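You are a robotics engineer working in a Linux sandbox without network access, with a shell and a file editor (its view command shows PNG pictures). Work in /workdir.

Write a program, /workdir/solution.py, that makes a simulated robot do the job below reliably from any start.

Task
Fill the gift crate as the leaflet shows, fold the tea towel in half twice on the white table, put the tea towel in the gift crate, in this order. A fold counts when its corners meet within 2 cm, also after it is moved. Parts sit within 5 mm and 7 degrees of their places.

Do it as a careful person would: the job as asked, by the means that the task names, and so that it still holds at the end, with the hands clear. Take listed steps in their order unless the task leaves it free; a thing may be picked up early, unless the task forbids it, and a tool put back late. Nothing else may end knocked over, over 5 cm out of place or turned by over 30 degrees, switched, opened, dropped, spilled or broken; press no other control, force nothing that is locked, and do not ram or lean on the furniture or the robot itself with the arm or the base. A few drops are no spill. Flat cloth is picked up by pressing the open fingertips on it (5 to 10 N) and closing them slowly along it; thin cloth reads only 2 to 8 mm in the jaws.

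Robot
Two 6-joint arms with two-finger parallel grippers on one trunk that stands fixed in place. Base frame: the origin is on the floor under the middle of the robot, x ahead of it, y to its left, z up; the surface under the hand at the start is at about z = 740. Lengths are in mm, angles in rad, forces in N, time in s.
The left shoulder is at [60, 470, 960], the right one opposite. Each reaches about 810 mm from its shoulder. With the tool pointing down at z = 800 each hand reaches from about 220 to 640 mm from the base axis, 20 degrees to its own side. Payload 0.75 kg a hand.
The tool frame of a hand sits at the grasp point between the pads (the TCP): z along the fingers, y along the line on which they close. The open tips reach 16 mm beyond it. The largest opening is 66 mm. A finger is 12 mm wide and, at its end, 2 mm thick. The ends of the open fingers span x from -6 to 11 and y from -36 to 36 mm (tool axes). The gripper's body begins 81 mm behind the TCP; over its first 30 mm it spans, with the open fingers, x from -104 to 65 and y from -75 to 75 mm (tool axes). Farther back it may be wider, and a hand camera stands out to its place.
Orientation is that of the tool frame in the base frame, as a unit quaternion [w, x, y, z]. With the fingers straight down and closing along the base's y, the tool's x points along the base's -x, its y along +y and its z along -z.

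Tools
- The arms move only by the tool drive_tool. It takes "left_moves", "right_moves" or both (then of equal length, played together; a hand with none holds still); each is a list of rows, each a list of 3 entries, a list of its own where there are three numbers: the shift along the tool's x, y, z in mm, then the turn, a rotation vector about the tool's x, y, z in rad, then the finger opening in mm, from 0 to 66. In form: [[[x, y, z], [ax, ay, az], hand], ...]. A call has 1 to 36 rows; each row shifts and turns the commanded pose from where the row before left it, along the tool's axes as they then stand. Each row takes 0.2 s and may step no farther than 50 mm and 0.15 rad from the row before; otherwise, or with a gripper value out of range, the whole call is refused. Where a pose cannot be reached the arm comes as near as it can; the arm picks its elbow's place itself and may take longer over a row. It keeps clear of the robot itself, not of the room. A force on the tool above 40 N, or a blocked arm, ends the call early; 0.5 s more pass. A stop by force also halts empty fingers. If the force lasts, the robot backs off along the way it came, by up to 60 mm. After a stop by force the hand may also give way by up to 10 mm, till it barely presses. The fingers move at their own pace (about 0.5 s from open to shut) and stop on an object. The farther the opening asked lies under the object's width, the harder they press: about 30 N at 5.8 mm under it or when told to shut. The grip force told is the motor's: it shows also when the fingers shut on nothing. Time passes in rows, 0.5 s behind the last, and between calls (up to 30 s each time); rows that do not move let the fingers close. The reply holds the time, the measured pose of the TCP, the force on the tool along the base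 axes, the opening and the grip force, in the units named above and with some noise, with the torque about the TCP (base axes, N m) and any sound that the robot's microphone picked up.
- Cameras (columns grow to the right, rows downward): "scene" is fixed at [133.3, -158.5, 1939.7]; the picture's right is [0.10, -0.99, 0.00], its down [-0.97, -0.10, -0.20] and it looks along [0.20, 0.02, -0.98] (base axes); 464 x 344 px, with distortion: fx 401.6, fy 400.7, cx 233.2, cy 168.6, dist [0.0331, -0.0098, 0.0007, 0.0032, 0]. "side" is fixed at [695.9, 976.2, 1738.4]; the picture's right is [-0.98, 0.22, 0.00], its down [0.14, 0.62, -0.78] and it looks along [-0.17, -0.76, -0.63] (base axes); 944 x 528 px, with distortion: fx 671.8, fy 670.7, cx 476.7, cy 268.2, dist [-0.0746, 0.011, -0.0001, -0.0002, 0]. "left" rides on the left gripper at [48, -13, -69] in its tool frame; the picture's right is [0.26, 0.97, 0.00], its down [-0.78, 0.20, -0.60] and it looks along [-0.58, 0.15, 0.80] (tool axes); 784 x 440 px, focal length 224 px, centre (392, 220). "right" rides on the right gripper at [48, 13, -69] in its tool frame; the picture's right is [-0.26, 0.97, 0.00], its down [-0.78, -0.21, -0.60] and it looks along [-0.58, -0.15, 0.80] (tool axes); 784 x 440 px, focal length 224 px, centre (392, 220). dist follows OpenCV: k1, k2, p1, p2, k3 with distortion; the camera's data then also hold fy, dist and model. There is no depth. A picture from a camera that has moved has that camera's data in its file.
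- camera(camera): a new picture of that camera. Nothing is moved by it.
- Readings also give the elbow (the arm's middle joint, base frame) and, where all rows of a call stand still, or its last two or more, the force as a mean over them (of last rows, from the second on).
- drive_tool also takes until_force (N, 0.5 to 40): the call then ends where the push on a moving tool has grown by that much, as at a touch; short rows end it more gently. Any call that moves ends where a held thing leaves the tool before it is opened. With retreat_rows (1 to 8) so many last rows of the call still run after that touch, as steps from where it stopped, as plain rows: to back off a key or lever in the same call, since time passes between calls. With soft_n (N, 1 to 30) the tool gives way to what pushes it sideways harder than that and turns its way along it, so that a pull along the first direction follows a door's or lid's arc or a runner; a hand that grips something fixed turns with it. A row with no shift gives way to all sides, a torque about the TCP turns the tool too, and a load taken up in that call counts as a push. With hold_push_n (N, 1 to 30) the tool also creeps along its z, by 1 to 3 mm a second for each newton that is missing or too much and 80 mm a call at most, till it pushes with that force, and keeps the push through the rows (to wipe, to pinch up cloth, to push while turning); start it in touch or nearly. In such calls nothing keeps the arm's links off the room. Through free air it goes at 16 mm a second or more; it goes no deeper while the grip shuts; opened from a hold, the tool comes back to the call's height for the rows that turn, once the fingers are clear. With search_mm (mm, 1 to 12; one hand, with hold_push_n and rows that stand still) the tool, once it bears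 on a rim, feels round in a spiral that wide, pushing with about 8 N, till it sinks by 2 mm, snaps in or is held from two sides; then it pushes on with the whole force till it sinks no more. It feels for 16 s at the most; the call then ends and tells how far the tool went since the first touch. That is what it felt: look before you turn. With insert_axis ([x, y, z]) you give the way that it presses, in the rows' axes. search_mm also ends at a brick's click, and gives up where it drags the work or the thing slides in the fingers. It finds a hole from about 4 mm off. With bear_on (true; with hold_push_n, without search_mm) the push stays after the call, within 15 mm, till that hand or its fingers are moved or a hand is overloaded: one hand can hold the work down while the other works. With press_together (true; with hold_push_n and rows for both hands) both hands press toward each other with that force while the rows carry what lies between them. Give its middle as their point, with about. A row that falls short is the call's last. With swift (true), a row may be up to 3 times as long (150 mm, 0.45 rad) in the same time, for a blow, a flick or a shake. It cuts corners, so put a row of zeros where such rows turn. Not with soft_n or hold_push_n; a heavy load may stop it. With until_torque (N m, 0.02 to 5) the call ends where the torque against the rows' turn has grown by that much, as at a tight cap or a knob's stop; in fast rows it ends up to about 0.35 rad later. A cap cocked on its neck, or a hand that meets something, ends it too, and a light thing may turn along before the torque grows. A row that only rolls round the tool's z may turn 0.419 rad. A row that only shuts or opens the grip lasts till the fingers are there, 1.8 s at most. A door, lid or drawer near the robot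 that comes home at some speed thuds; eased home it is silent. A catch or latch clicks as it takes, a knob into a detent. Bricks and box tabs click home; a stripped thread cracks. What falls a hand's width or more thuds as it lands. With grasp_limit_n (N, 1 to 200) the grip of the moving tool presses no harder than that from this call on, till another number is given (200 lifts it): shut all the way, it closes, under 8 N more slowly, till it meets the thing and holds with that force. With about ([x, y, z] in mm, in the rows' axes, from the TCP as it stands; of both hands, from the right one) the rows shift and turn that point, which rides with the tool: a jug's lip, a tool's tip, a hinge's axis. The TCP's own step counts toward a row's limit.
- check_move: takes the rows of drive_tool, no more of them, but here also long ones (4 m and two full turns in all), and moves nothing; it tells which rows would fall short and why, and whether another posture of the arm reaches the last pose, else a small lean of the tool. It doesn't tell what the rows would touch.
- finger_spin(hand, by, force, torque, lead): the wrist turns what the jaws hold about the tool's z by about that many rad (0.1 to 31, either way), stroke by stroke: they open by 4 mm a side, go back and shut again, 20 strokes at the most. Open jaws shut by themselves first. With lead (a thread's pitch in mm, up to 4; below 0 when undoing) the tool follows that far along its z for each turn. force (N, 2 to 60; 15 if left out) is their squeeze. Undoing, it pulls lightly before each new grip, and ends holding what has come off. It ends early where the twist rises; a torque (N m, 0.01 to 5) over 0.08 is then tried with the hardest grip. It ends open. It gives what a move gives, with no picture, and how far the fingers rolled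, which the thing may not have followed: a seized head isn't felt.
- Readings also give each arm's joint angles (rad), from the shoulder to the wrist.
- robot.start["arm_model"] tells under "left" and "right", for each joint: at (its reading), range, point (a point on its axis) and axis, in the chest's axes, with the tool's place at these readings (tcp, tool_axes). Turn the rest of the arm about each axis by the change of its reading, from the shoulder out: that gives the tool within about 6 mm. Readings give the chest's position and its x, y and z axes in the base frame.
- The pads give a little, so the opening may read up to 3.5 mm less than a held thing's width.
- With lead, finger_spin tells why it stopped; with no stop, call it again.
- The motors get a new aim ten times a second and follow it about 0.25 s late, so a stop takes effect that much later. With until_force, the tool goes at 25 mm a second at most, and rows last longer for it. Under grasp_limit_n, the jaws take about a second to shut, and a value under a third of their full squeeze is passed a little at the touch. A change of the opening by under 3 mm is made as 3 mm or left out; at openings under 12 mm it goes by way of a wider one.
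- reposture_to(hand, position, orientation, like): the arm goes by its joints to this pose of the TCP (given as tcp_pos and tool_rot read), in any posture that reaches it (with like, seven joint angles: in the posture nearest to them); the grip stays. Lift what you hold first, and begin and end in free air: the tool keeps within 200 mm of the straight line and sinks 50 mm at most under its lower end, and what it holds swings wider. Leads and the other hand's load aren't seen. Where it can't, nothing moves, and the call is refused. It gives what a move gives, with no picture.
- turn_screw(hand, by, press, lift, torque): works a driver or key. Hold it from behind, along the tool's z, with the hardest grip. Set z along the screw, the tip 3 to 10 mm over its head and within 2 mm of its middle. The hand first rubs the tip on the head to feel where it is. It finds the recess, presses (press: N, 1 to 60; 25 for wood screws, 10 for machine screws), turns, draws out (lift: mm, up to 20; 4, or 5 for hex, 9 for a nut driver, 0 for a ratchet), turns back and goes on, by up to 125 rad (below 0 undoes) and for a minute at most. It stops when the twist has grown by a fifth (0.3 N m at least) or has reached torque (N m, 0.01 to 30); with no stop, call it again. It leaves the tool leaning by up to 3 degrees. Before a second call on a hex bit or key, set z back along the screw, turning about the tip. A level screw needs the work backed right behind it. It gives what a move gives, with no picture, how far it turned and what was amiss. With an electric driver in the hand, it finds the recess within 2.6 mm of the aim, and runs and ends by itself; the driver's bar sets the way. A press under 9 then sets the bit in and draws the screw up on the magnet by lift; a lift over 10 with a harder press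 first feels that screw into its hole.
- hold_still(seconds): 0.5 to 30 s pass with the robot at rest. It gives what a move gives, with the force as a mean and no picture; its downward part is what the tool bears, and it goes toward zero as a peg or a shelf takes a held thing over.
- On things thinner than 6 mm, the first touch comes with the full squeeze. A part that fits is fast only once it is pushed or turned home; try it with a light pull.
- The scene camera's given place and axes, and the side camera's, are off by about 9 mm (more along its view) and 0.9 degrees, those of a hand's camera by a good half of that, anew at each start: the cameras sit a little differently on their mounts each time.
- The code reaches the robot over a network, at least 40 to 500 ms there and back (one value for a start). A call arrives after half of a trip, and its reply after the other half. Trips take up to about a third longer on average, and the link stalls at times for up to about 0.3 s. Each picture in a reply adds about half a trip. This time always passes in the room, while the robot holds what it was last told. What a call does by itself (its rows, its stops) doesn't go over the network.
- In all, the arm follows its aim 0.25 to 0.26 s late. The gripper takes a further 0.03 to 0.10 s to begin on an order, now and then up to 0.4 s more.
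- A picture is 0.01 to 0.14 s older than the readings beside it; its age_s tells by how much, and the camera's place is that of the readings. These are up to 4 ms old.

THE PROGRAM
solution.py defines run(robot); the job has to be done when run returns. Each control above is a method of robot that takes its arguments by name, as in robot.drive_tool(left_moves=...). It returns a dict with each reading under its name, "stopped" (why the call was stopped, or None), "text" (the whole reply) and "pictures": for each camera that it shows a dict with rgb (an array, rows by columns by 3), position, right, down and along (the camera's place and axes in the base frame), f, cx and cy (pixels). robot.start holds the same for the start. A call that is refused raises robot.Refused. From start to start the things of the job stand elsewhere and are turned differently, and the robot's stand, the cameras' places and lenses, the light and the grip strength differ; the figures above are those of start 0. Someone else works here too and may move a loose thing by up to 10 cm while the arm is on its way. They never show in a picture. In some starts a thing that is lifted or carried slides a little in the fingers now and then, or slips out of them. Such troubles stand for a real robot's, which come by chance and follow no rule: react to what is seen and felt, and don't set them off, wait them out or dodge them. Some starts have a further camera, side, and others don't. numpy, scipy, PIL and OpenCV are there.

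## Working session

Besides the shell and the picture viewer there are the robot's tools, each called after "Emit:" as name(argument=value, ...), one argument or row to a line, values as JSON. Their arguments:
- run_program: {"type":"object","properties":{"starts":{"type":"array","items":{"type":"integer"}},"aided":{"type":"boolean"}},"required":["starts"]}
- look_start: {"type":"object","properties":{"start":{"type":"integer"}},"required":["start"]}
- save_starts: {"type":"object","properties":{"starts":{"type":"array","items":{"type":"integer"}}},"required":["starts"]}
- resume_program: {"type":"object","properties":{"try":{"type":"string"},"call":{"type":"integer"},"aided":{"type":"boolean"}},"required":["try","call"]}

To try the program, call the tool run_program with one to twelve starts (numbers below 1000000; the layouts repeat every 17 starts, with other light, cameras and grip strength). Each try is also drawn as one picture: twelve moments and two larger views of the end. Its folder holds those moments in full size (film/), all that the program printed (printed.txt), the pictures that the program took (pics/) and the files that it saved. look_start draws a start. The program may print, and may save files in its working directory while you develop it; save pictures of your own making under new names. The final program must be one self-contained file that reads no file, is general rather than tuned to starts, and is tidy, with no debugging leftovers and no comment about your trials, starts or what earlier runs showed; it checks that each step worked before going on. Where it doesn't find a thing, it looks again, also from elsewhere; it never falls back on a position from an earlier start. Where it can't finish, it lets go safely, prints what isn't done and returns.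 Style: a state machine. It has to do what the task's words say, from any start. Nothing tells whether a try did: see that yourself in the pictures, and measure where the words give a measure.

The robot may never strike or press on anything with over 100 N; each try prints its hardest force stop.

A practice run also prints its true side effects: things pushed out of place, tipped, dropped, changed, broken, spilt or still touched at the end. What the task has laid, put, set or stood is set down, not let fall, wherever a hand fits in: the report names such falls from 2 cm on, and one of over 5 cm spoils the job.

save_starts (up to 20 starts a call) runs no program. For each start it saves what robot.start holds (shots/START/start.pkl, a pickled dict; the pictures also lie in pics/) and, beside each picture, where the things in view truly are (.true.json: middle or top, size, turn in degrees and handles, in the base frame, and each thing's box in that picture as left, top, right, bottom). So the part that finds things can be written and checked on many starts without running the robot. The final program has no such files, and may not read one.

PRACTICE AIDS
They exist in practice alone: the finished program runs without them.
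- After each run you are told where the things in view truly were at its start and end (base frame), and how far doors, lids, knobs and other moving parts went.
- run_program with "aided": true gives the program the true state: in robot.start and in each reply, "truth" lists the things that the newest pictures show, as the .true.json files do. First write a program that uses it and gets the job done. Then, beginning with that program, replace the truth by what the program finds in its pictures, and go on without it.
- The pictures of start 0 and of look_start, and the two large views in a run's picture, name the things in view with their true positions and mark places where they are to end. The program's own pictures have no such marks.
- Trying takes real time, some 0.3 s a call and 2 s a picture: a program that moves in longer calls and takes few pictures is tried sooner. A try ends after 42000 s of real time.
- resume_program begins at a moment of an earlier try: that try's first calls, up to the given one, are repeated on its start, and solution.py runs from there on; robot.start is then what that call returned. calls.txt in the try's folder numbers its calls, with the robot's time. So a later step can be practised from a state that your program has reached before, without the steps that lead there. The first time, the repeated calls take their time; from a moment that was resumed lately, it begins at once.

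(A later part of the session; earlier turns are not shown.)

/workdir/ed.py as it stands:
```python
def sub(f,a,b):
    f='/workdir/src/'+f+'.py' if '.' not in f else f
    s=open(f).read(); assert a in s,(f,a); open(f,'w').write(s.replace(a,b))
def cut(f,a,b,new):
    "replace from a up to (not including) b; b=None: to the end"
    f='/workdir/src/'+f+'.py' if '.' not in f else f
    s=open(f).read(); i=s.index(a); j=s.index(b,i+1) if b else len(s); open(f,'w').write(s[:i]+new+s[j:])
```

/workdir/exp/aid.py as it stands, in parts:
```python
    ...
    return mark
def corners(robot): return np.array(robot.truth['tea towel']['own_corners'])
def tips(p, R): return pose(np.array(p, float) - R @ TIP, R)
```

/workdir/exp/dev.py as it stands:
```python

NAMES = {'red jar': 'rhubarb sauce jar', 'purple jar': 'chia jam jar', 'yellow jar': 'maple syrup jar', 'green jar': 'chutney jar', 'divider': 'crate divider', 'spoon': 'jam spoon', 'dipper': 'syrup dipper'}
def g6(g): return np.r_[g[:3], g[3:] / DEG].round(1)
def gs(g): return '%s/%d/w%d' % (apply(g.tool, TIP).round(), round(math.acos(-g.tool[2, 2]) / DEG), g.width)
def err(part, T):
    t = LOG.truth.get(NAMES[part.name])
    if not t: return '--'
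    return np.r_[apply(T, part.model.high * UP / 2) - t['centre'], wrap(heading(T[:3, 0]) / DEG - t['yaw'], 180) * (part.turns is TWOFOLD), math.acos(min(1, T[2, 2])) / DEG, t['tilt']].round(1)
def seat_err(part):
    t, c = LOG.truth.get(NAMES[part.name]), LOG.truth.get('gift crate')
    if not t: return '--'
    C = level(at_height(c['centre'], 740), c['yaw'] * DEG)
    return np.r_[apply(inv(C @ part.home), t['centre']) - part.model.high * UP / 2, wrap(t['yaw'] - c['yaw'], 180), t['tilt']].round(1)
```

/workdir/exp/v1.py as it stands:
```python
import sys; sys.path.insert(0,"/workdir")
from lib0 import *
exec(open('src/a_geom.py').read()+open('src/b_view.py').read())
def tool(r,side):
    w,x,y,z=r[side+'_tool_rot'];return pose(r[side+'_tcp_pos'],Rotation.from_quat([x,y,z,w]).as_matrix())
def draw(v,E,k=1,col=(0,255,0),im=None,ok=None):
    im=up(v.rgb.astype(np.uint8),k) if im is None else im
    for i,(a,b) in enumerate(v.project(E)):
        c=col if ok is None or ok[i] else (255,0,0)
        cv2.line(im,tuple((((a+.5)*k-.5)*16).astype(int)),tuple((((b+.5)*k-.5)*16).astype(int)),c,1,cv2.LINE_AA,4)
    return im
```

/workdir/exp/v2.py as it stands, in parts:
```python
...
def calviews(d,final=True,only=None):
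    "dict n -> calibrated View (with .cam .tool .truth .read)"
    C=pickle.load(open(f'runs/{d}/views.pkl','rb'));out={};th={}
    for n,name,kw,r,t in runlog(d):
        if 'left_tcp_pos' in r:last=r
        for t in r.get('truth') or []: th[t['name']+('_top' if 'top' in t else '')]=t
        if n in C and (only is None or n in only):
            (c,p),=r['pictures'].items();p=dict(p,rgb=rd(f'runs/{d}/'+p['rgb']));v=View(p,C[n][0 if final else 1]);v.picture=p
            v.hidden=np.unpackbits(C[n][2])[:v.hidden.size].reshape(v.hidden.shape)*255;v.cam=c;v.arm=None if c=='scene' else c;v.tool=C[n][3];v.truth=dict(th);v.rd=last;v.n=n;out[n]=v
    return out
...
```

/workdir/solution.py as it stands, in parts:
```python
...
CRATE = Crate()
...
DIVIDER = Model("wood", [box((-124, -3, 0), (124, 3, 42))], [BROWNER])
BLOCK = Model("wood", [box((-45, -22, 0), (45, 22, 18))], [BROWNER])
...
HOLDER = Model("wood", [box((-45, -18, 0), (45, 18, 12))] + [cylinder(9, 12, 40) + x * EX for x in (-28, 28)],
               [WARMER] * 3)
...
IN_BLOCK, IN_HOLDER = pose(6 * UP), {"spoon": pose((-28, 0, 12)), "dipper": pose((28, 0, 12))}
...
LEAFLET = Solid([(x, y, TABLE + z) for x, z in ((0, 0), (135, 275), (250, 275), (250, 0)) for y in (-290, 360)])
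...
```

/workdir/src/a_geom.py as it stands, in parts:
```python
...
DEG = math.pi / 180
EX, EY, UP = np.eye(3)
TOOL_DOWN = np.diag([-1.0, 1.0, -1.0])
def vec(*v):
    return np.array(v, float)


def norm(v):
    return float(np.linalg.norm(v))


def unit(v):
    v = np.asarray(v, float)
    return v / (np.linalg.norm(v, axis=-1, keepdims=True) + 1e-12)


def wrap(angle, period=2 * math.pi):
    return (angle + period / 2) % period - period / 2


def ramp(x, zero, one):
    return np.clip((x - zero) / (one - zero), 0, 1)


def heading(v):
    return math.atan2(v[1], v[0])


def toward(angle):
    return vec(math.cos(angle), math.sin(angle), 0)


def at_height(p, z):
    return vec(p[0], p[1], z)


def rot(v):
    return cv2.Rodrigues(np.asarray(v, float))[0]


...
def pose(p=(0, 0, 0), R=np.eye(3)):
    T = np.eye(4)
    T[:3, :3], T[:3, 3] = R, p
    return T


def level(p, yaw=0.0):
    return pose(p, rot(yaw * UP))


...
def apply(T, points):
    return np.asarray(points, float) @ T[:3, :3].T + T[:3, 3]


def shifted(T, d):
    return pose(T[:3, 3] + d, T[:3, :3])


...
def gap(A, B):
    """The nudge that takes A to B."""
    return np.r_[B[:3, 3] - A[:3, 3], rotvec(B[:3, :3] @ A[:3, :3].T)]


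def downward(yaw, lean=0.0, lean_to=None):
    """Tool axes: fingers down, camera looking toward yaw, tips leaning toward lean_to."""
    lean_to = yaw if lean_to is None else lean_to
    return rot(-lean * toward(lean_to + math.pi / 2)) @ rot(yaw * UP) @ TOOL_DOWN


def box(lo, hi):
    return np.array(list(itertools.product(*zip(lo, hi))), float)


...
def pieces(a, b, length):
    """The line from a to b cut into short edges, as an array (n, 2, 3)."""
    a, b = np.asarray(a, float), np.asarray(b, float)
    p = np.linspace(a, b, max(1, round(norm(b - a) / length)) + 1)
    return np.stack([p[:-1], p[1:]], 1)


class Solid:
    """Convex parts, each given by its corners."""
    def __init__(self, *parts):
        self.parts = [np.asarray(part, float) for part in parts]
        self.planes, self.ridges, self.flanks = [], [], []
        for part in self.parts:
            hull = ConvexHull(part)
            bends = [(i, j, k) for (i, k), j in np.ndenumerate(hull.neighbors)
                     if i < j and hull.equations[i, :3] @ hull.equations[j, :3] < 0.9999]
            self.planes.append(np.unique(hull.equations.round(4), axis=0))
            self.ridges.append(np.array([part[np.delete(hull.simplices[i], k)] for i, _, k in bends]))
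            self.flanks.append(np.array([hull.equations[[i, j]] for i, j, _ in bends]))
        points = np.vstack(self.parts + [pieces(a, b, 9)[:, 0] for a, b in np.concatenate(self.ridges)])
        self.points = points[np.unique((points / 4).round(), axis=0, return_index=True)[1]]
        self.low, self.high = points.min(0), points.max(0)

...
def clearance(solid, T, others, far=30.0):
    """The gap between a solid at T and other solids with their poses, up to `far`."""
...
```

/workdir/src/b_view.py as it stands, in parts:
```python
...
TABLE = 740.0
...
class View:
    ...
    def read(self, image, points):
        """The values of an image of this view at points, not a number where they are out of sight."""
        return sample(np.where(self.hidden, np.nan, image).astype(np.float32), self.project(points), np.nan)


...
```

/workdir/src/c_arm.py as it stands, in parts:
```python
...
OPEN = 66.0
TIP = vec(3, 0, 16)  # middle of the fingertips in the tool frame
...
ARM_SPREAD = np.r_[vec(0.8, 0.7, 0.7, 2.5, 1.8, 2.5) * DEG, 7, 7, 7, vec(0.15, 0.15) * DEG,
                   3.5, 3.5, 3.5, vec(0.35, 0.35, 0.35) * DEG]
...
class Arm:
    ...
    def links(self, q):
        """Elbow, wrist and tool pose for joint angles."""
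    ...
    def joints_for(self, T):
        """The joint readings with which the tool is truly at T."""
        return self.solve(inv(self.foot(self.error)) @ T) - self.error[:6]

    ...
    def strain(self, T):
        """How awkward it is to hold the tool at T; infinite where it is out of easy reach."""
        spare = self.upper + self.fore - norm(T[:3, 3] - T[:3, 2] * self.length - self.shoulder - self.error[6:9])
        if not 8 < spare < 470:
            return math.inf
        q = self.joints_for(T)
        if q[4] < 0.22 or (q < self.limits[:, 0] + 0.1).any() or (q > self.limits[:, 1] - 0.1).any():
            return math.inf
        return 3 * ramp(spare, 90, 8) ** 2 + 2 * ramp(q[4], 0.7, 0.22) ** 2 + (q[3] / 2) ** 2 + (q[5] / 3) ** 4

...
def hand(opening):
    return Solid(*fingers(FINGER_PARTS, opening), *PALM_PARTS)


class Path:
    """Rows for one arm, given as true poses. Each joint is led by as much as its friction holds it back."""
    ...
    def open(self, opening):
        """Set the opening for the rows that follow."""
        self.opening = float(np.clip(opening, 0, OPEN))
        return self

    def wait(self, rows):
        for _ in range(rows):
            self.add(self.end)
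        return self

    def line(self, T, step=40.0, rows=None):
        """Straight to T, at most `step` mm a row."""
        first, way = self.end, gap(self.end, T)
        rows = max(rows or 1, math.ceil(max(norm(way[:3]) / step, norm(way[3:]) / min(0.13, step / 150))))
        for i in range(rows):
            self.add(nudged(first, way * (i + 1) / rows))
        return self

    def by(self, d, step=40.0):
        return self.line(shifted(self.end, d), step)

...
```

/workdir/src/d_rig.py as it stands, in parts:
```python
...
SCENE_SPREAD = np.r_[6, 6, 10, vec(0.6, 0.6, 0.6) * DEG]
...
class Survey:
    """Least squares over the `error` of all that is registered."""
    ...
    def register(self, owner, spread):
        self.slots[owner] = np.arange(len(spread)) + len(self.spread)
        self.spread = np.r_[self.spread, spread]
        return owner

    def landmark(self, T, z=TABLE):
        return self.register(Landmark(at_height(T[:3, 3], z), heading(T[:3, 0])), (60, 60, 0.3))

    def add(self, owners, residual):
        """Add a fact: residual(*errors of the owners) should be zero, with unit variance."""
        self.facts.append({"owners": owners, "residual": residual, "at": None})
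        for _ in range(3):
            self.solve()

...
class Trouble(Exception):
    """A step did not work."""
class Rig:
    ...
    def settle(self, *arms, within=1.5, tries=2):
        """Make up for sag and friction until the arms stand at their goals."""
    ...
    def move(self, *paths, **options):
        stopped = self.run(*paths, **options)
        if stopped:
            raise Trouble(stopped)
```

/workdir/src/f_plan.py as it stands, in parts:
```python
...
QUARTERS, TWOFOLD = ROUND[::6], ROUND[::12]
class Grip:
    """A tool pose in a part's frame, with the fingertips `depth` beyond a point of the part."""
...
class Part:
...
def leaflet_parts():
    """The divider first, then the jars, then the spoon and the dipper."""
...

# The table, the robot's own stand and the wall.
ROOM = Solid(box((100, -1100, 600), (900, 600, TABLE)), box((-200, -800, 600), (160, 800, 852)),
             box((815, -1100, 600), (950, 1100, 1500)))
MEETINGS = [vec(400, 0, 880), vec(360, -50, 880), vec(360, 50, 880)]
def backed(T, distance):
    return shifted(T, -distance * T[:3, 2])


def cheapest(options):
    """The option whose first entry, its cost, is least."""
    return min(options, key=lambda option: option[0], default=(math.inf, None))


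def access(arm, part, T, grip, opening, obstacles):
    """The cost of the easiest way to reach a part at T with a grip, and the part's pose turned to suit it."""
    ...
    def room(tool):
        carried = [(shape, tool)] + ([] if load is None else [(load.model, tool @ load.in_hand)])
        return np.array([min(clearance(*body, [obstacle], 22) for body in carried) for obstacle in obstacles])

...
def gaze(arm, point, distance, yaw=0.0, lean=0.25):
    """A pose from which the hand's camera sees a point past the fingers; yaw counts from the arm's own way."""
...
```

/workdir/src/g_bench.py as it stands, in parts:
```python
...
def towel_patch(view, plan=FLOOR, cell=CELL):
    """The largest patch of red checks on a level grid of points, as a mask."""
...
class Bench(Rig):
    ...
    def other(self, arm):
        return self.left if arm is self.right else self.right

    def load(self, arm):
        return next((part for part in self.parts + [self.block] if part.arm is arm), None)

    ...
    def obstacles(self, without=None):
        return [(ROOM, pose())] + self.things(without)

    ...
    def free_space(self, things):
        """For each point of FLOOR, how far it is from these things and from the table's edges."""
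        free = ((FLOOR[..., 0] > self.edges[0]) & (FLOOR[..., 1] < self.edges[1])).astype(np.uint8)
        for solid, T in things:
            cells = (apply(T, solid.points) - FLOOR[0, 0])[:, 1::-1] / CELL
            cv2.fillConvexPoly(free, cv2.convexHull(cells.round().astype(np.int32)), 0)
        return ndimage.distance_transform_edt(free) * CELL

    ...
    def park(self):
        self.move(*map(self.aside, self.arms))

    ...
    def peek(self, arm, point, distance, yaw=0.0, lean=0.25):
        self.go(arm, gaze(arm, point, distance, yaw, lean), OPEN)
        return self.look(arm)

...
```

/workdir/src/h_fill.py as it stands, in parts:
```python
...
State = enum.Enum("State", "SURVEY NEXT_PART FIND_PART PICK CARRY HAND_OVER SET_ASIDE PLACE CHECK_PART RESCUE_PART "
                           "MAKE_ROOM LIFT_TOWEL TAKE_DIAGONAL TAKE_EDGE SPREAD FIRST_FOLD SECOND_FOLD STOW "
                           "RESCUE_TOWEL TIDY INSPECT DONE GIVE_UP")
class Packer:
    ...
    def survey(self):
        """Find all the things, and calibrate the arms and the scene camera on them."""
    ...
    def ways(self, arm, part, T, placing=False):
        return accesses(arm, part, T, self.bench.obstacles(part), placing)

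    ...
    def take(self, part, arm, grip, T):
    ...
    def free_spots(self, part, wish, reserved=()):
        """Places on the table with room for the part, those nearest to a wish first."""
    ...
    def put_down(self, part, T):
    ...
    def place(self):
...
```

View /workdir/tmp/a.png

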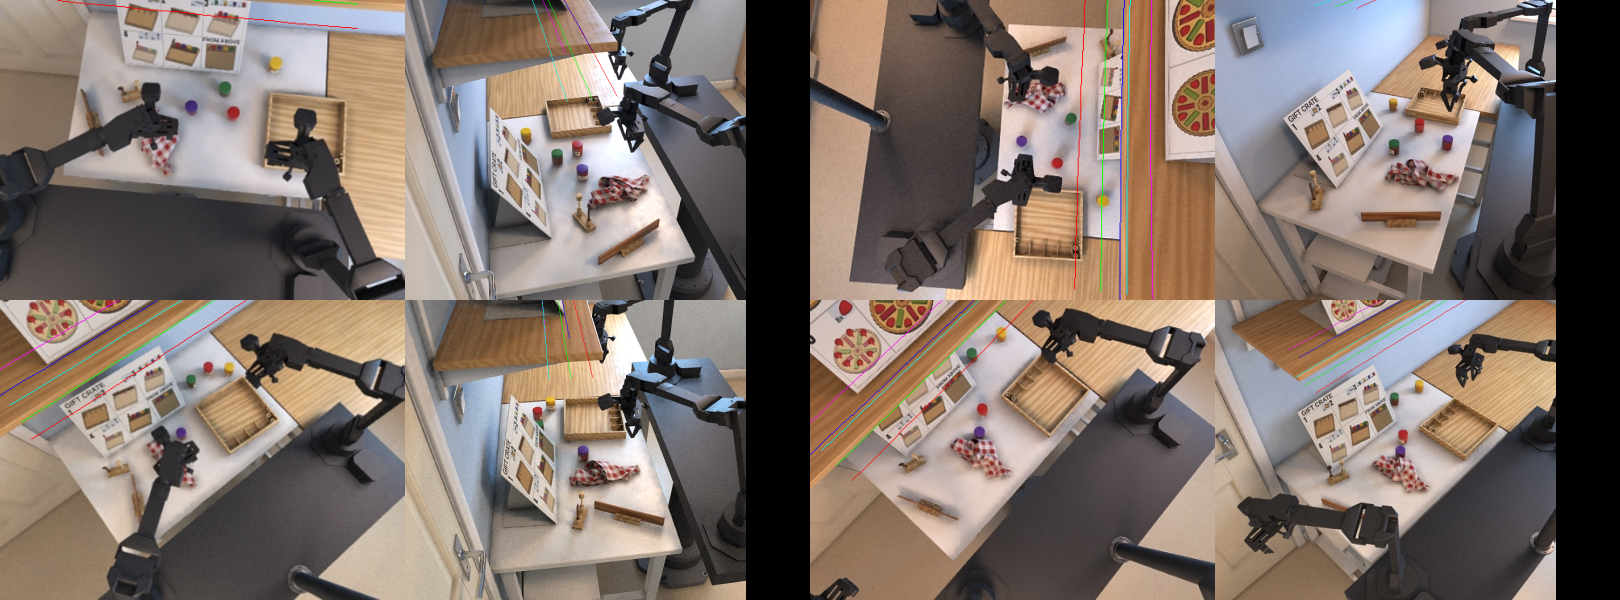

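```bash
cd /workdir && cat > src/i_towel.py <<'E'


# --------------------------------------------------------------------------
# The tea towel. It is lifted by its corners so that its own weight straightens it.
# --------------------------------------------------------------------------

TOWEL_WIDTH, TOWEL_LENGTH = 300.0, 380.0
DIAGONAL = math.hypot(TOWEL_WIDTH, TOWEL_LENGTH)
PINCH, INSET = 26.0, 16.0  # the opening for a pinch, and how far from a corner's tip it is made


def tips(arm):
    return apply(arm.pose, TIP)


def tips_at(point, R):
    return pose(point - R @ TIP, R)


class Folder:
    def __init__(self, bench):
        self.bench = bench
        self.left, self.right = bench.arms
        self.site = None  # the middle of the line on which the folds are to lie
        self.yaws = {}  # for each hand that holds the towel, how it is turned

    def hold_pose(self, arm, point, yaw):
        """The easiest pose with the fingertips at a point, or None."""
        way = heading(point - arm.shoulder)
        poses = [(abs(lean - 0.45), tips_at(point, downward(yaw, lean, way))) for lean in np.arange(0, 1.45, 0.075)]
        cost, T = cheapest((arm.strain(T) + 2 * off, T) for off, T in poses)
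        return T if cost < math.inf else None

    def draw(self, *stops, step=28.0):
        """Take the hands that hold the towel through stops, each a point for every such hand, the left first."""
        paths = [Path(arm) for arm in self.bench.arms if arm in self.yaws]
        for points in stops:
            begins = [apply(path.end, TIP) for path in paths]
            legs = math.ceil(max(map(norm, np.subtract(points, begins))) / 150 + 0.01)
            turns = [wrap(self.yaws[path.arm] - tool_yaw(path.end)) for path in paths]
            for rest in np.linspace(1, 0, legs + 1)[1:]:
                goals = [self.hold_pose(path.arm, point + rest * (begin - point), self.yaws[path.arm] - rest * turn)
                         for path, point, begin, turn in zip(paths, points, begins, turns)]
                if any(T is None for T in goals):
                    dbg('unreachable', points, rest)  # DEV
                    raise Trouble("the hands cannot take it there")
                effort = max(norm(gap(path.end, T) * (1, 1, 1, 150, 150, 150)) for path, T in zip(paths, goals))
                for path, T in zip(paths, goals):
                    path.line(T, rows=math.ceil(effort / step + 0.01))
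        self.bench.move(*paths)
        dbg('  drew', [path.arm.width for path in paths], *[tips(path.arm).round() for path in paths], *[path.arm.force for path in paths])  # DEV
        if any(path.arm.width < 0.6 for path in paths):
            raise Trouble("it has left the fingers")

    def pinch_pose(self, arm, point, across, obstacles):
        """(cost, pose) for a pinch at a point, with the fingers closing along `across` if that comes easily."""
        options = []
        for yaw, lean in itertools.product(np.arange(-150, 151, 15) * DEG, np.arange(0, 0.85, 0.1)):
            yaw += heading(point - arm.shoulder)
            T = tips_at(point, downward(yaw, lean))
            options.append((arm.strain(T) + arm.strain(shifted(T, 50 * UP)) / 3 + abs(lean - 0.3)
                            + 4 * (toward(yaw) @ across) ** 2, T))
        for cost, T in sorted(options, key=lambda option: option[0]):
            if cost < math.inf and clearance(hand(PINCH), shifted(T, 20 * UP), obstacles) > 10:
                return cost, T
        return math.inf, None

    def pinch(self, *jobs):
        """Press the open fingertips on the cloth and close them slowly. A job is (arm, point, closing direction)."""
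        bench, goals = self.bench, {}
        for arm, point, across in jobs:
            others = [(hand(PINCH), shifted(T, 20 * UP)) for T in goals.values()]
            cost, goals[arm] = self.pinch_pose(arm, at_height(point, TABLE), across, bench.obstacles() + others)
            if goals[arm] is None:
                raise Trouble("no hand can pinch it there")
            dbg('  pinch', arm.side, point.round(), cost, round(tool_yaw(goals[arm]) / DEG), round(math.acos(-goals[arm][2, 2]) / DEG))  # DEV
        for arm, T in goals.items():
            bench.go(arm, shifted(T, 55 * UP), PINCH)
        bench.move(*(Path(arm).line(shifted(T, 14 * UP), 20) for arm, T in goals.items()))
        bench.settle(*goals, tries=1)
        paths = [Path(arm).line(shifted(T, -3 * UP), 6) for arm, T in goals.items()]
        for path, opening in itertools.product(paths, [*np.arange(PINCH - 4, 0, -4), 0, 0]):
            path.open(opening).by(-0.05 * UP)
        bench.move(*paths)
        self.yaws.update({arm: tool_yaw(T) for arm, T in goals.items()})
        dbg('  pinched', *[(arm.width, tips(arm).round(), arm.force) for arm in goals])  # DEV
        bench.move(*(Path(arm).by(25 * UP, 10) for arm in goals))
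        [bench.look(arm) for arm in goals]  # DEV
        if any(arm.width < 0.6 for arm in goals):
            raise Trouble("the fingers did not catch it")

    def release(self, *arms):
        self.bench.move(*(Path(arm).open(22).wait(1).line(backed(arm.goal, 20), 10).by(45 * UP, 25) for arm in arms))
        for arm in arms:
            del self.yaws[arm]

    def make_room(self):
        """Choose where to fold, and move the empty block off that place."""
        bench = self.bench
        x = bench.edges[0] + 30
        fixed, loose = (ndimage.distance_transform_edt(bench.free_space(things)[FLOOR[:, 0, 0] > x] > 0) * CELL
                        for things in (bench.things(bench.block), [(BLOCK, bench.block.pose)]))

        def margin(room, y):
            return room[:round(250 / CELL), abs(FLOOR[0, :, 1] - y) < TOWEL_WIDTH / 2].min()
        y = min(range(-200, 260, 10), key=lambda y: min(abs(y - 70), abs(y + 70) + 30) / 100
                + 6 * ramp(margin(fixed, y), 70, 10) ** 2 + 2 * ramp(margin(loose, y), 60, 25))
        self.site = vec(x, y, TABLE)
        dbg('site', self.site, margin(fixed, y), margin(loose, y))  # DEV
        return State.MOVE_BLOCK if margin(loose, y) < 30 else State.LIFT_TOWEL

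    def patch(self, view):
        points = FLOOR[towel_patch(view, FLOOR + 4 * UP)]
        if not len(points):
            raise Trouble("the towel is not to be seen")
        return points

    def lift_towel(self):
        """Take the heap by the part that sticks out most."""
        bench = self.bench
        bench.park()
        middle = self.patch(bench.look()).mean(0)
        points = self.patch(bench.peek(self.left, middle - 30 * EX, 330, lean=0.05))
        middle = points.mean(0)
        end = max(points, key=lambda p: norm(p - middle) - 0.3 * p[0])
        inward = unit(points[np.linalg.norm(points - end, axis=1) < 40].mean(0) - end)
        dbg('end', end, *corners())  # DEV
        bench.heap = None
        self.pinch((self.left, end + INSET * inward, inward))
        self.draw([at_height(middle, TABLE + 220)], step=35)
        return State.TAKE_DIAGONAL

    def take_diagonal(self):
        """Let the towel hang from one hand, lay its lowest corner on the table, and pinch that with the other."""
        bench = self.bench
        (holder,) = self.yaws
        taker = bench.other(holder)
        inward = unit(vec(-1, holder.outward, 0))
        spot = self.site + (175, 100 * taker.outward, 0)
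        self.yaws[holder] = -holder.outward * math.pi / 4
        self.draw([spot + (DIAGONAL + 25) * UP], step=35)
        view = bench.peek(taker, spot + 60 * UP, 300, lean=0.6)
        bench.look()  # DEV
        length = tips(holder)[2] - corners()[:, 2].min()
        dbg('hangs', length, *corners())  # DEV
        self.draw([spot + (length + 12) * UP], [spot + 45 * inward + (length - 35) * UP],
                  [spot + 185 * inward + (length - 95) * UP], step=22)
        view = bench.peek(taker, spot + 40 * inward, 220, lean=0.3)
        corner = min(corners(), key=lambda c: norm(c - spot))
        dbg('tip', corner - spot, *corners())  # DEV
        self.pinch((taker, corner + INSET * inward, inward))
        self.span = length - INSET
        if holder is self.right or length > DIAGONAL - 70:
            return State.TAKE_EDGE
        self.draw([self.site + (80, 130, 60), self.site + (150, 0, 200)])
        self.release(holder)
        bench.move(bench.aside(holder))
        return State.TAKE_DIAGONAL

    def abreast(self, x, y, height, apart):
        return [self.site + (x, y + side * apart / 2, height) for side in (1, -1)]

    def lay(self, y, apart, hanging, lying):
        """Lower the hanging towel while drawing it toward the robot, until so much of it lies flat."""
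        far = lying + 60
        while any(self.hold_pose(arm, point, self.yaws[arm]) is None
                  for arm, point in zip(self.bench.arms, self.abreast(far + 10, y, hanging + 45, apart))) and far > lying:
            far -= 10
        self.draw(self.abreast(far, y, hanging + 45, apart), step=32)
        self.bench.look(); LOG.camera(camera='side') if 'side' in LOG.start['pictures'] else 0; dbg('hang', *corners())  # DEV
        self.draw(self.abreast(far - 45, y, hanging - 15, apart), self.abreast(far - 150, y, hanging - 48, apart),
                  self.abreast(0, y, hanging - lying, apart), step=22)

    def take_edge(self):
        """Stretched along its diagonal, the towel lies down with its other two corners out. Pinch one of them."""
        bench = self.bench
        self.yaws = {arm: -arm.outward * math.pi / 4 for arm in bench.arms}
        apart, depth = self.span - 12, TOWEL_WIDTH * TOWEL_LENGTH / DIAGONAL
        y = apart / 2 - 190
        self.draw(self.abreast(120, y, depth + 130, 300), self.abreast(150, y, depth + 70, apart))
        self.lay(y, apart, depth + 10, 175)
        self.draw(self.abreast(-5, y, 35, apart - 20))
        self.release(self.left)
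        expected = at_height(tips(self.right), TABLE) + (200, TOWEL_WIDTH ** 2 / DIAGONAL - INSET, 0)
        view = bench.peek(self.left, expected + (-30, 55, 0), 300, lean=0.1)
        bench.look()  # DEV
        corner = min(corners(), key=lambda c: norm(c - expected))
        dbg('peak', corner - expected, *corners())  # DEV
        self.pinch((self.left, corner - INSET * EX, -EX))
        return State.SPREAD

    def spread(self):
        """Lay the towel down so that its two free corners lie flat and uncovered."""
        apart, hanging = TOWEL_WIDTH - 2 * INSET - 5, TOWEL_LENGTH - INSET
        self.yaws = {arm: -arm.outward * math.pi / 4 for arm in self.bench.arms}
        self.draw([tips(self.left) + 150 * UP, tips(self.right) + 130 * UP], self.abreast(130, 0, hanging, apart))
        self.lay(0, apart, hanging, 235)
        self.draw(self.abreast(60, 0, 60, apart), self.abreast(90, 0, 20, apart))
        self.release(*self.bench.arms)
        return State.FIRST_FOLD

    def far_corners(self, y, lying, width):
        [self.bench.look(arm) for arm in (self.left, self.right, None)]
        found = [min(corners(), key=lambda c: norm(c - p)) for p in self.abreast(lying, y, 0, width)]
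        dbg('far corners', *(np.array(found) - self.abreast(lying, y, 0, width)), 'all', *corners())  # DEV
        return [at_height(c, TABLE) for c in found]

    def inset(self, corners):
        """Points just inside the two corners of an edge, the left one first, and the directions to them."""
        along = unit(corners[0] - corners[1])
        inwards = [unit(np.cross(UP, along) - side * along) for side in (1, -1)]
        return [corner + INSET * inward for corner, inward in zip(corners, inwards)], inwards

    def fold_back(self, corners):
        """Bring the held corners down onto those that lie on the table, and let go."""
        ends, begins = np.array(self.inset(corners)[0]), np.array([tips(arm) for arm in self.bench.arms])
        self.draw(0.4 * begins + 0.6 * ends + 15 * UP, ends + 28 * UP, ends + 9 * UP, step=16)
        self.bench.settle(*self.bench.arms, within=2.0, tries=1)
        [self.bench.look(arm) for arm in self.bench.arms]; dbg('before release', *corners(), *ends)  # DEV
        self.release(*self.bench.arms)
        [self.bench.look(arm) for arm in self.bench.arms]; dbg('folded', *corners())  # DEV

    def first_fold(self):
        bench = self.bench
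        bench.move(*(bench.way(arm, gaze(arm, point, 230), OPEN)
                     for arm, point in zip(bench.arms, self.abreast(215, 0, 0, TOWEL_WIDTH - 30))))
        points, inwards = self.inset(self.far_corners(0, 235, TOWEL_WIDTH))
        self.pinch(*zip(bench.arms, points, inwards))
        apart, hanging, lying = TOWEL_WIDTH - 2 * INSET, TOWEL_LENGTH - INSET, TOWEL_LENGTH / 2 + 10
        self.draw(self.abreast(150, 0, 200, apart))
        self.lay(0, apart, hanging, lying)
        self.corners = self.far_corners(0, lying, TOWEL_WIDTH)
        self.fold_back(self.corners)
        return State.SECOND_FOLD

    def second_fold(self):
        bench = self.bench
        bench.park(); bench.look()  # DEV
        left, right = self.corners
        back = np.cross(UP, unit(left - right)) * (TOWEL_LENGTH / 2 - 6)
        turn = 1 if self.site[1] > 0 else -1
        points, inwards = self.inset([right, right + back] if turn > 0 else [left + back, left])
        self.pinch(*zip(bench.arms, points, np.cross(UP, inwards)))
        apart, hanging, lying = norm(points[0] - points[1]) - 8, TOWEL_WIDTH - INSET, TOWEL_WIDTH / 2 + 10
        self.draw([point + (0, turn * 90, hanging + 30) for point in points])
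        middle, half = (tips(self.left) + tips(self.right)) / 2, unit(points[0] - points[1]) * apart / 2
        for k in (1, 2, 3):
            self.yaws = {arm: yaw + turn * math.pi / 6 for arm, yaw in self.yaws.items()}
            self.draw([middle + side * rot(turn * k * math.pi / 6 * UP) @ half for side in (1, -1)])
        y = float(np.clip(-30 - self.site[1], -55, 55))
        self.lay(y, apart, hanging, lying)
        [self.bench.look(arm) for arm in (self.left, self.right, None)]
        low = corners()[corners()[:, 2] < 790]
        dbg('low', *low, *self.abreast(lying, y, 0, TOWEL_LENGTH / 2))  # DEV
        free = at_height(low.mean(0), TABLE)
        self.corners = [free, free - 184 * EY] if turn > 0 else [free + 184 * EY, free]
        self.fold_back(self.corners)
        return State.STOW

    def stow(self):
        bench = self.bench
        bench.park(); bench.look()
        bench.peek(self.right, np.mean(self.corners, 0) - 70 * EX, 260)
        dbg(LOG.truth['tea towel'])
        return State.DONE
E
cat > src/j_job.py <<'E'


# --------------------------------------------------------------------------
# The state machine
# --------------------------------------------------------------------------

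class Job:
    def __init__(self, robot):
        self.bench = Bench(robot)
        self.packer, self.folder = Packer(self.bench), Folder(self.bench)
        self.state = State.SURVEY
        self.mishaps = collections.Counter()

    def steps(self):
        """For each state, its step and the state that follows a mishap in it."""
        packer, folder = self.packer, self.folder
        return {
            State.SURVEY: (packer.survey, State.SURVEY),
            State.NEXT_PART: (packer.next_part, State.RESCUE_PART),
            State.FIND_PART: (packer.find_part, State.RESCUE_PART),
            State.PICK: (packer.pick, State.RESCUE_PART),
            State.CARRY: (packer.carry, State.RESCUE_PART),
            State.HAND_OVER: (packer.hand_over, State.RESCUE_PART),
            State.SET_ASIDE: (packer.set_aside, State.RESCUE_PART),
            State.PLACE: (packer.place, State.RESCUE_PART),
            State.CHECK_PART: (packer.check_part, State.RESCUE_PART),
            State.RESCUE_PART: (packer.rescue_part, State.RESCUE_PART),
            State.MAKE_ROOM: (folder.make_room, State.GIVE_UP),
            State.MOVE_BLOCK: (self.move_block, State.GIVE_UP),
            State.LIFT_TOWEL: (folder.lift_towel, State.GIVE_UP),
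            State.TAKE_DIAGONAL: (folder.take_diagonal, State.GIVE_UP),
            State.TAKE_EDGE: (folder.take_edge, State.GIVE_UP),
            State.SPREAD: (folder.spread, State.GIVE_UP),
            State.FIRST_FOLD: (folder.first_fold, State.GIVE_UP),
            State.SECOND_FOLD: (folder.second_fold, State.GIVE_UP),
            State.STOW: (folder.stow, State.GIVE_UP),
        }

    def move_block(self):
        bench, packer, block = self.bench, self.packer, self.bench.block
        reserved = Solid(box((-30, -215, 0), (285, 215, 10)) + self.folder.site)
        _, grip, T = cheapest(packer.ways(bench.left, block, block.pose))
        for spot in packer.free_spots(block, T[:3, 3], [reserved]):
            aside = access(bench.left, block, pose(spot, T[:3, :3]), grip, grip.wide, bench.obstacles(block))[1]
            if aside is not None:
                dbg('block to', spot)  # DEV
                block.home = block.pose
                packer.take(block, bench.left, grip, T)
                packer.put_down(block, aside)
                break
        return State.LIFT_TOWEL

    def run(self):
        while self.state not in (State.DONE, State.GIVE_UP):
            step, fallback = self.steps()[self.state]
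            checkpoint(self)  # DEV
            try:
                self.state = step()
            except Trouble as trouble:
                dbg('TROUBLE', self.state.name, trouble); [self.bench.look(a) for a in (*self.bench.arms, None)]  # DEV
                self.mishaps[self.packer.part] += 1
                self.state = fallback if self.mishaps[self.packer.part] < 4 else State.GIVE_UP


def run(robot):
    Job(robot).run()
E
cat >> exp/dev.py <<'E'
def corners(): return np.array(LOG.truth['tea towel']['own_corners'])
def checkpoint(job):
    "save what is needed to resume"
    b = job.bench
    dbg('==', job.state.name)
    d = dict(state=job.state.name, err=[o.error for o in (b.scene, b.left, b.right)], seat=[a.seat for a in b.arms],
             arm=[(a.command, a.opening, a.aim, a.trim, a.play) for a in b.arms], crate=b.crate if CRATE in b.marks else None,
             fix=list(b.fixtures.values()), heap=b.heap and b.heap.parts[0], edges=b.edges,
             parts=[dict(p.__dict__, model=None, grips=None, turns=None, arm=p.arm and p.arm.side, grip=p.grip and p.grips.index(p.grip)) for p in b.parts + [b.block]],
             part=job.packer.part and job.packer.part.name,
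             folder={k: v for k, v in job.folder.__dict__.items() if k not in ('bench', 'left', 'right', 'yaws')}, yaws={a.side: y for a, y in job.folder.yaws.items()})
    _cps[LOG.n] = d; _pk.dump(_cps, open('cp.pkl', 'wb'))
_cps = {}
def restore(robot, run, n):
    d = _pk.load(open('/workdir/runs/%s/cp.pkl' % run, 'rb'))[n]
    now = robot.start
    first = _pk.load(open('/workdir/shots/0/start.pkl', 'rb'))
    robot.start = first; job = Job(robot); b = job.bench; robot.start = dict(now, pictures=now.get('pictures') or {})
    b.survey = Survey()
    for o, e, s in zip((b.scene, b.left, b.right), d['err'], (SCENE_SPREAD, ARM_SPREAD, ARM_SPREAD)):
        o.error = e; b.survey.register(o, s); b.survey.add([o], lambda x, e=e, s=s: (x - e) / s * 30)
    for a, s, c in zip(b.arms, d['seat'], d['arm']):
        a.read(now if 'left_tcp_pos' in now else robot.hold_still(seconds=0.5)); a.seat = s; a.command, a.opening, a.aim, a.trim, a.play = c
    b.marks[CRATE] = m = b.survey.landmark(d['crate']); b.survey.add([m], lambda e: e / vec(.5, .5, .003))
    b.fixtures = dict(zip((HOLDER, LEAFLET), d['fix'])); b.heap = None if d['heap'] is None else Solid(d['heap']); b.edges = d['edges']
    for p, q in zip(b.parts + [b.block], d['parts']):
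        p.__dict__.update({k: v for k, v in q.items() if k in ('pose', 'last', 'in_hand', 'packed', 'home')})
        p.arm = q['arm'] and getattr(b, q['arm']); p.grip = None if q['grip'] is None else p.grips[min(q['grip'], len(p.grips) - 1)]
        if p.name == d['part']: job.packer.part = p
    job.folder.__dict__.update(d['folder']); job.folder.yaws = {getattr(b, k): v for k, v in d['yaws'].items()}
    job.state = State[d['state']]
    return job
def guarded(f):
    try: f()
    except Exception as e:
        import traceback; dbg(traceback.format_exc()); print(repr(e)[:200])
E
cat > exp/full.py <<'E'

def run(robot):
    guarded(lambda: Job(robot).run())
E
python3 - <<'E'
from ed import *
sub('h_fill','"MAKE_ROOM LIFT','"MAKE_ROOM MOVE_BLOCK LIFT')
sub('a_geom','def box(lo, hi):','''def tool_yaw(T):
    """The yaw that `downward` takes to give these axes."""
    R = T[:3, :3] @ TOOL_DOWN
    return math.atan2(R[1, 0] - R[0, 1], R[0, 0] + R[1, 1])


def box(lo, hi):''')
sub('c_arm','rows = max(rows or 1, math.ceil(max(norm(way[:3]) / step, norm(way[3:]) / min(0.13, step / 150))))','rows = rows or math.ceil(max(norm(way[:3]) / step, norm(way[3:]) / min(0.13, step / 150), 1))')
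sub('f_plan',"# The table, the robot's own stand and the wall.","# The table, the robot's own stand, the wall and its shelf.")
sub('f_plan','box((815, -1100, 600), (950, 1100, 1500)))','box((815, -1100, 600), (950, 1100, 1500)), box((470, -1100, 1380), (950, 1100, 1500)))')
sub('a_geom','''        points = np.vstack(self.parts + [pieces(a, b, 9)[:, 0] for a, b in np.concatenate(self.ridges)])''','''        points = np.vstack(self.parts + [pieces(a, b, max(9, norm(b - a) / 30))[:, 0] for a, b in np.concatenate(self.ridges)])''')
E
cat > tmp/fake.py <<'E'
"dry run of the whole job against a kinematic stand-in (no pictures): tests planning and code paths"
exec(open('exp/v2.py').read()); exec(open('exp/dev.py').read())
import time,traceback,sys
LAY=pickle.load(open('tmp/lay.pkl','rb'));LF=pickle.load(open('tmp/leaf.pkl','rb'))
LF[1]=dict(centre=(779,146,873),yaw=-90);LF[10]=dict(centre=(737,65,873),yaw=-87)
V='-v' in sys.argv
def dbg(*a):
    if V or a[0] in ('TROUBLE','site','set aside','block to','unreachable','HIT'): print('  ',*a)
def checkpoint(j): dbg('==',j.state.name)
class F: pass
class RB:
    Refused=ValueError
    truth={}
    def camera(s,camera): pass
def go(s):
    global LOG,corners
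    LOG=r=RB();r.start,th=load(0);job=Job(r);b=job.bench;l=LAY[s];th=load(s)[1];r.truth={'tea towel':0};r.rows=0
    def run(*paths,**o):
        n=max(len(p.rows) for p in paths);r.rows+=n+4;worst=99
        for i in range(n):
            for p in paths:
                if not p.rows: continue
                a=p.arm;old=a.command;a.command,a.opening,a.aim,a.trim,a.play=p.rows[min(i,len(p.rows)-1)];a.joints=a.aim;a.reading=a.links(a.aim)[2]
                g=gap(old,a.command);assert norm(g[:3])<150 and norm(g[3:])<.45,g
                a.width=max(a.opening,r.w.get(a,2))
                c=clearance(hand(round(a.width)),a.pose,b.things(job.packer.part or b.block)+[(hand(round(b.other(a).width)),b.other(a).pose),(ROOM,pose(-12*UP))],5)
                worst=min(worst,c)
        if worst<0: dbg('HIT',job.state.name,round(worst),job.packer.part and job.packer.part.name)
    r.w={};b.run=run
    def look(arm=None,alone=False):
        v=F();v.arm=arm;v.hidden=0;v.cover=lambda *a:0;return v
    b.look=look;b.check_load=b.check_crate=lambda *a:None
    ci=job.packer.close_in
    def close_in(arm,part,grip,*a): r.w[arm]=grip.width;return ci(arm,part,grip,*a)
    job.packer.close_in=close_in;job.packer.sight=lambda arm,part,belief:belief
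    def cp(): job.packer.part.packed=True;r.w={};return State.NEXT_PART
    job.packer.check_part=cp
    b.marks[CRATE]=b.survey.landmark(l['C']);b.block.pose=l['B'];t=LF[s];b.fixtures={HOLDER:l['H'],LEAFLET:level(at_height(t['centre'],740),(t['yaw']+90)*DEG)@pose((-96,0,0))}
    t=th['white table_top']['top'];b.edges=(t[0]-310,t[1]+445);c=np.array(th['tea towel']['corners']);c[:,2]=740;b.heap=Solid(np.vstack([c,(c+c.mean(0))/2+55*UP]))
    for p in b.parts: p.pose=l['B']@IN_BLOCK if p.name=='divider' else l['H']@IN_HOLDER[p.name] if p.name in IN_HOLDER else l[p.name]
    f=job.folder;f.patch=lambda v:np.vstack([c,c*.9+.1*c.mean(0)])
    def corners():
        st=job.state.name
        if st=='TAKE_DIAGONAL': return np.array([f.site+(150,-75,40)])
        if st=='TAKE_EDGE': return np.array([f.site+(200,-20,0)])
        if st=='SECOND_FOLD': return np.array([at_height(tips(b.left if f.site[1]>0 else b.right),740)+(160,15*np.sign(f.site[1]),0)])
        return np.array(f.abreast(235 if not f.yaws else 205,0,0,300))
    job.state=State.NEXT_PART
    if '-t' in sys.argv:
        for p in b.parts: p.packed=True
    b.park();t0=time.time()
    try: job.run()
    except Exception: traceback.print_exc(limit=-3)
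    print(s,job.state.name,'sim',r.rows//5,'cpu',round(time.time()-t0),flush=True)
for s in [int(a) for a in sys.argv[1:] if a[0]!='-'] or range(17): go(s)
E
(python3 tmp/fake.py 0 1 2 3 4 5 6 7 > tmp/f1.txt 2>&1 &  python3 tmp/fake.py 8 9 10 11 12 13 14 15 16 > tmp/f2.txt 2>&1; wait); cat tmp/f1.txt tmp/f2.txt | cut -c1-170 | head -90
```

```text
   site [ 250. -120.  740.] 68.54195795277518 198.0
   unreachable [array([ 425.  , -220.  , 1249.15])] 0.0
   TROUBLE TAKE_DIAGONAL the hands cannot take it there
0 GIVE_UP sim 244 cpu 17
Traceback (most recent call last):
  File "src/j_job.py", line 58, in run
    self.state = step()
                 ~~~~^^
  File "src/i_towel.py", line 233, in first_fold
    self.fold_back(self.corners)
    ~~~~~~~~~~~~~~^^^^^^^^^^^^^^
  File "src/i_towel.py", line 219, in fold_back
    [self.bench.look(arm) for arm in self.bench.arms]; dbg('before release', *corners(), *ends)  # DEV
                                                                              ~~~~~~~^^
TypeError: 'list' object is not callable
   set aside [406. -14. 740.]
   site [300. 100. 740.] 44.294469180700204 51.0
1 FIRST_FOLD sim 341 cpu 11
Traceback (most recent call last):
  File "src/j_job.py", line 58, in run
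    self.state = step()
                 ~~~~^^
  File "src/i_towel.py", line 233, in first_fold
    self.fold_back(self.corners)
    ~~~~~~~~~~~~~~^^^^^^^^^^^^^^
  File "src/i_towel.py", line 219, in fold_back
    [self.bench.look(arm) for arm in self.bench.arms]; dbg('before release', *corners(), *ends)  # DEV
                                                                              ~~~~~~~^^
TypeError: 'list' object is not callable
   site [300.  10. 740.] 48.46648326421053 111.0
2 FIRST_FOLD sim 312 cpu 10
Traceback (most recent call last):
  File "src/j_job.py", line 58, in run
    self.state = step()
                 ~~~~^^
  File "src/i_towel.py", line 233, in first_fold
    self.fold_back(self.corners)
    ~~~~~~~~~~~~~~^^^^^^^^^^^^^^
  File "src/i_towel.py", line 219, in fold_back
    [self.bench.look(arm) for arm in self.bench.arms]; dbg('before release', *corners(), *ends)  # DEV
                                                                              ~~~~~~~^^
TypeError: 'list' object is not callable
   HIT HAND_OVER -6 divider
   set aside [424. -14. 740.]
   site [300.  70. 740.] 123.0 126.0
3 FIRST_FOLD sim 337 cpu 15
Traceback (most recent call last):
  File "src/j_job.py", line 58, in run
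    self.state = step()
                 ~~~~^^
  File "src/i_towel.py", line 233, in first_fold
    self.fold_back(self.corners)
    ~~~~~~~~~~~~~~^^^^^^^^^^^^^^
  File "src/i_towel.py", line 219, in fold_back
    [self.bench.look(arm) for arm in self.bench.arms]; dbg('before release', *corners(), *ends)  # DEV
                                                                              ~~~~~~~^^
TypeError: 'list' object is not callable
   HIT PICK -5 divider
   site [250.  80. 740.] 63.0 99.0
4 FIRST_FOLD sim 321 cpu 13
Traceback (most recent call last):
  File "src/j_job.py", line 58, in run
    self.state = step()
                 ~~~~^^
  File "src/i_towel.py", line 233, in first_fold
    self.fold_back(self.corners)
    ~~~~~~~~~~~~~~^^^^^^^^^^^^^^
  File "src/i_towel.py", line 219, in fold_back
    [self.bench.look(arm) for arm in self.bench.arms]; dbg('before release', *corners(), *ends)  # DEV
                                                                              ~~~~~~~^^
TypeError: 'list' object is not callable
   site [250. 160. 740.] 54.0 0.0
   block to [622. 364. 740.]
5 FIRST_FOLD sim 338 cpu 14
   TROUBLE SET_ASIDE there is no room to set it down
   TROUBLE SET_ASIDE there is no room to set it down
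   TROUBLE SET_ASIDE there is no room to set it down
   TROUBLE SET_ASIDE there is no room to set it down
6 GIVE_UP sim 25 cpu 0
Traceback (most recent call last):
  File "src/j_job.py", line 58, in run
    self.state = step()
                 ~~~~^^
  File "src/i_towel.py", line 233, in first_fold
    self.fold_back(self.corners)
    ~~~~~~~~~~~~~~^^^^^^^^^^^^^^
  File "src/i_towel.py", line 219, in fold_back
    [self.bench.look(arm) for arm in self.bench.arms]; dbg('before release', *corners(), *ends)  # DEV
                                                                              ~~~~~~~^^
TypeError: 'list' object is not callable
```

```bash
cd /workdir && sed -i 's/\bcorners()/own()/g' src/i_towel.py exp/dev.py tmp/fake.py && sed -i 's/global LOG,corners/global LOG,own/; s/traceback.print_exc(limit=-3)/print(traceback.format_exc(limit=-1))/' tmp/fake.py && grep -v '^ *File\|^    \|^Trace\|^TypeE' tmp/f2.txt | grep -v 'site\|FIRST'; python3 - <<'E'
exec(open('exp/v2.py').read())
LAY=pickle.load(open('tmp/lay.pkl','rb'))
class RB: pass
r=RB();r.start,_=load(0);rig=Rig(r);L,R=rig.arms;p=leaflet_parts()[0];C=LAY[6]['C'];print((C@p.home)[:3,3])
for x in (0,-30):
  for lean in (25,35,45,55):
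    g=Grip((x,0,31),0,lean,6,depth=4)
    for t in TWOFOLD[:1]:
        T=C@p.home@t@g.tool
        print(x,lean,round(clearance(hand(10),g.tool,[(DIVIDER,pose())])),round(clearance(hand(13),T,[(CRATE,C)])),round(R.upper+R.fore-norm(T[:3,3]-T[:3,2]*R.length-R.shoulder)),R.strain(T),R.strain(backed(T,50)),R.joints_for(T))
E
```

```text
   HIT PICK -1 spoon
   HIT PICK -1 spoon
   HIT HAND_OVER -1 spoon
   set aside [424.   4. 740.]
   HIT TAKE_EDGE -1 None
   set aside [532.  58. 740.]
[ 674.37 -346.97  746.  ]
0 25 2 6 7 inf 2.961637027579081 [ 0.33  1.2   0.51 -0.43  1.33  1.39]
0 35 2 6 15 inf 2.408719666054788 [ 0.38  1.17  0.64 -0.63  1.26  1.54]
0 45 2 8 19 inf 2.174548142754229 [ 0.43  1.18  0.7  -0.83  1.24  1.68]
0 55 -10 4 20 inf inf [ 0.47  1.22  0.72 -1.02  1.27  1.81]
-30 25 2 6 14 inf 2.559507110016949 [ 0.38  1.14  0.63 -0.44  1.3   1.46]
-30 35 2 5 20 inf 2.172498034035882 [ 0.43  1.13  0.71 -0.64  1.26  1.6 ]
-30 45 2 5 23 inf 2.0555299619083227 [ 0.48  1.15  0.75 -0.83  1.26  1.74]
-30 55 -3 -5 23 inf inf [ 0.52  1.2   0.75 -1.01  1.3   1.85]
```

```bash
cd /workdir && python3 - <<'E'
from ed import *
sub('c_arm','(q < self.limits[:, 0] + 0.1).any() or (q > self.limits[:, 1] - 0.1).any()','(q < self.limits[:, 0] + 0.04).any() or (q > self.limits[:, 1] - 0.04).any()')
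sub('i_towel','''        spot = self.site + (175, 100 * taker.outward, 0)
''','''        spot = self.site + (175, np.clip(-self.site[1] * taker.outward, 0, 110) * taker.outward, 0)
''')
sub('/workdir/tmp/fake.py',"worst=min(worst,c)","worst=min(worst,c)\n                if c<0 and V: print('     hit',a.side,i,n,round(c),a.pose[:3,3].round(),[k for k,o in enumerate(b.things(job.packer.part or b.block)+[(hand(round(b.other(a).width)),b.other(a).pose)]) if clearance(hand(round(a.width)),a.pose,[o],5)<0])")
exec(open('exp/v2.py').read())
class RB: pass
r=RB();r.start,_=load(0);print(Rig(r).right.limits.T)
E
python3 tmp/fake.py -v 3 4 | grep -B3 ' hit' | cut -c1-150 | head -30;  (python3 tmp/fake.py -t 0 1 2 3 4 5 6 7 > tmp/f1.txt 2>&1 &  python3 tmp/fake.py -t 8 9 10 11 12 13 14 15 16 > tmp/f2.txt 2>&1; wait); cat tmp/f1.txt tmp/f2.txt | cut -c1-140 | head -70
```

```text
[[-3.05 -1.82  0.03 -3.05 -1.83 -3.05]
 [ 3.05  1.22  3.11  3.05  2.2   3.05]]
      off [ 0. -0.  0.  0.  0.  0.]
      off [ 0.  0.  0. -0. -0. -0.]
     closed 6 [-0. -0. -0. -0.  0. -0.]
     hit left 0 3 -1 [385.  45. 935.] [10]
     hit left 1 3 -6 [387.  51. 954.] [10]
     hit left 2 3 -4 [389.  58. 973.] [10]
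--
     route right [91, 18, 7, 16, 34, 81]
      off [ 0. -0.  0. -0. -0.  0.] [ 0.  0.  0. -0. -0. -0.]
     pinched (2, array([494., -69., 737.]), array([ 0. ,  0.8, -0.5])) (2, array([332., -69., 737.]), array([0. , 0.4, 0.7]))
     hit left 5 13 -3 [489. -25. 898.] [10]
     hit left 6 13 -1 [489. -17. 922.] [10]
--
   == NEXT_PART
   == PICK
   pick divider left [-51.  -0.  24.]/45/w6
     hit left 2 4 -5 [484. 376. 831.] [6]
     hit left 3 4 -5 [484. 367. 829.] [6]
--
     route right [163, 136, 66, 14, 12]
      off [ 0.  0.  0. -0. -0. -0.] [ 0.  0. -0.  0.  0. -0.]
     pinched (2, array([444., -59., 737.]), array([ 0. ,  0.8, -0.5])) (2, array([282., -59., 737.]), array([0. , 0.4, 0.7]))
     hit left 1 12 -1 [441. -40. 826.] [10]
     hit left 2 12 -5 [440. -32. 850.] [10]
     hit left 3 12 -6 [440. -24. 874.] [10]
     hit left 4 12 -7 [440. -17. 899.] [10]
     hit left 5 12 -5 [440. -10. 923.] [10]
     hit left 6 12 -4 [440.  -2. 948.] [10]
     hit left 7 12 -2 [440.   5. 972.] [10]
     hit left 8 12 -1 [440.  13. 996.] [10]
   site [ 250. -120.  740.] 68.54195795277518 198.0
0 DONE sim 141 cpu 2
   site [300. 100. 740.] 44.294469180700204 51.0
1 DONE sim 144 cpu 2
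   site [300.  10. 740.] 48.46648326421053 111.0
   TROUBLE SECOND_FOLD no hand can pinch it there
2 GIVE_UP sim 103 cpu 1
   site [300.  70. 740.] 123.0 126.0
   HIT SECOND_FOLD -3 None
3 DONE sim 142 cpu 2
   site [250.  80. 740.] 63.0 99.0
   HIT SECOND_FOLD -7 None
4 DONE sim 142 cpu 2
   site [250. 160. 740.] 54.0 0.0
   block to [640. 364. 740.]
   HIT SECOND_FOLD -4 None
5 DONE sim 161 cpu 2
   site [300.  70. 740.] 141.0 96.0
   HIT SECOND_FOLD -3 None
6 DONE sim 142 cpu 2
   site [300. 140. 740.] 63.0 0.0
   HIT SECOND_FOLD -1 None
7 DONE sim 144 cpu 2
   site [250.  40. 740.] 57.0 51.0
   HIT SECOND_FOLD -2 None
8 DONE sim 142 cpu 2
   site [250.  70. 740.] 120.0 63.0
   HIT SECOND_FOLD -4 None
9 DONE sim 142 cpu 3
   site [250.  40. 740.] 123.0 66.0
   HIT SECOND_FOLD -2 None
10 DONE sim 142 cpu 2
   site [300. 130. 740.] 42.0 51.0
   HIT TAKE_EDGE -1 None
   HIT FIRST_FOLD -2 None
   HIT SECOND_FOLD -3 None
11 DONE sim 143 cpu 2
   site [250.  60. 740.] 30.0 54.0
   HIT SECOND_FOLD -2 None
12 DONE sim 143 cpu 2
   site [250.  70. 740.] 72.56031973468694 114.0
   HIT SECOND_FOLD -4 None
13 DONE sim 143 cpu 2
   site [300.  50. 740.] 63.0 60.0
   HIT SECOND_FOLD -2 None
14 DONE sim 142 cpu 2
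   site [250. 190. 740.] 72.56031973468694 0.0
   HIT SECOND_FOLD -6 None
15 DONE sim 145 cpu 2
   site [250.  70. 740.] 63.56886030125128 0.0
   HIT SECOND_FOLD -4 None
16 DONE sim 143 cpu 2
```

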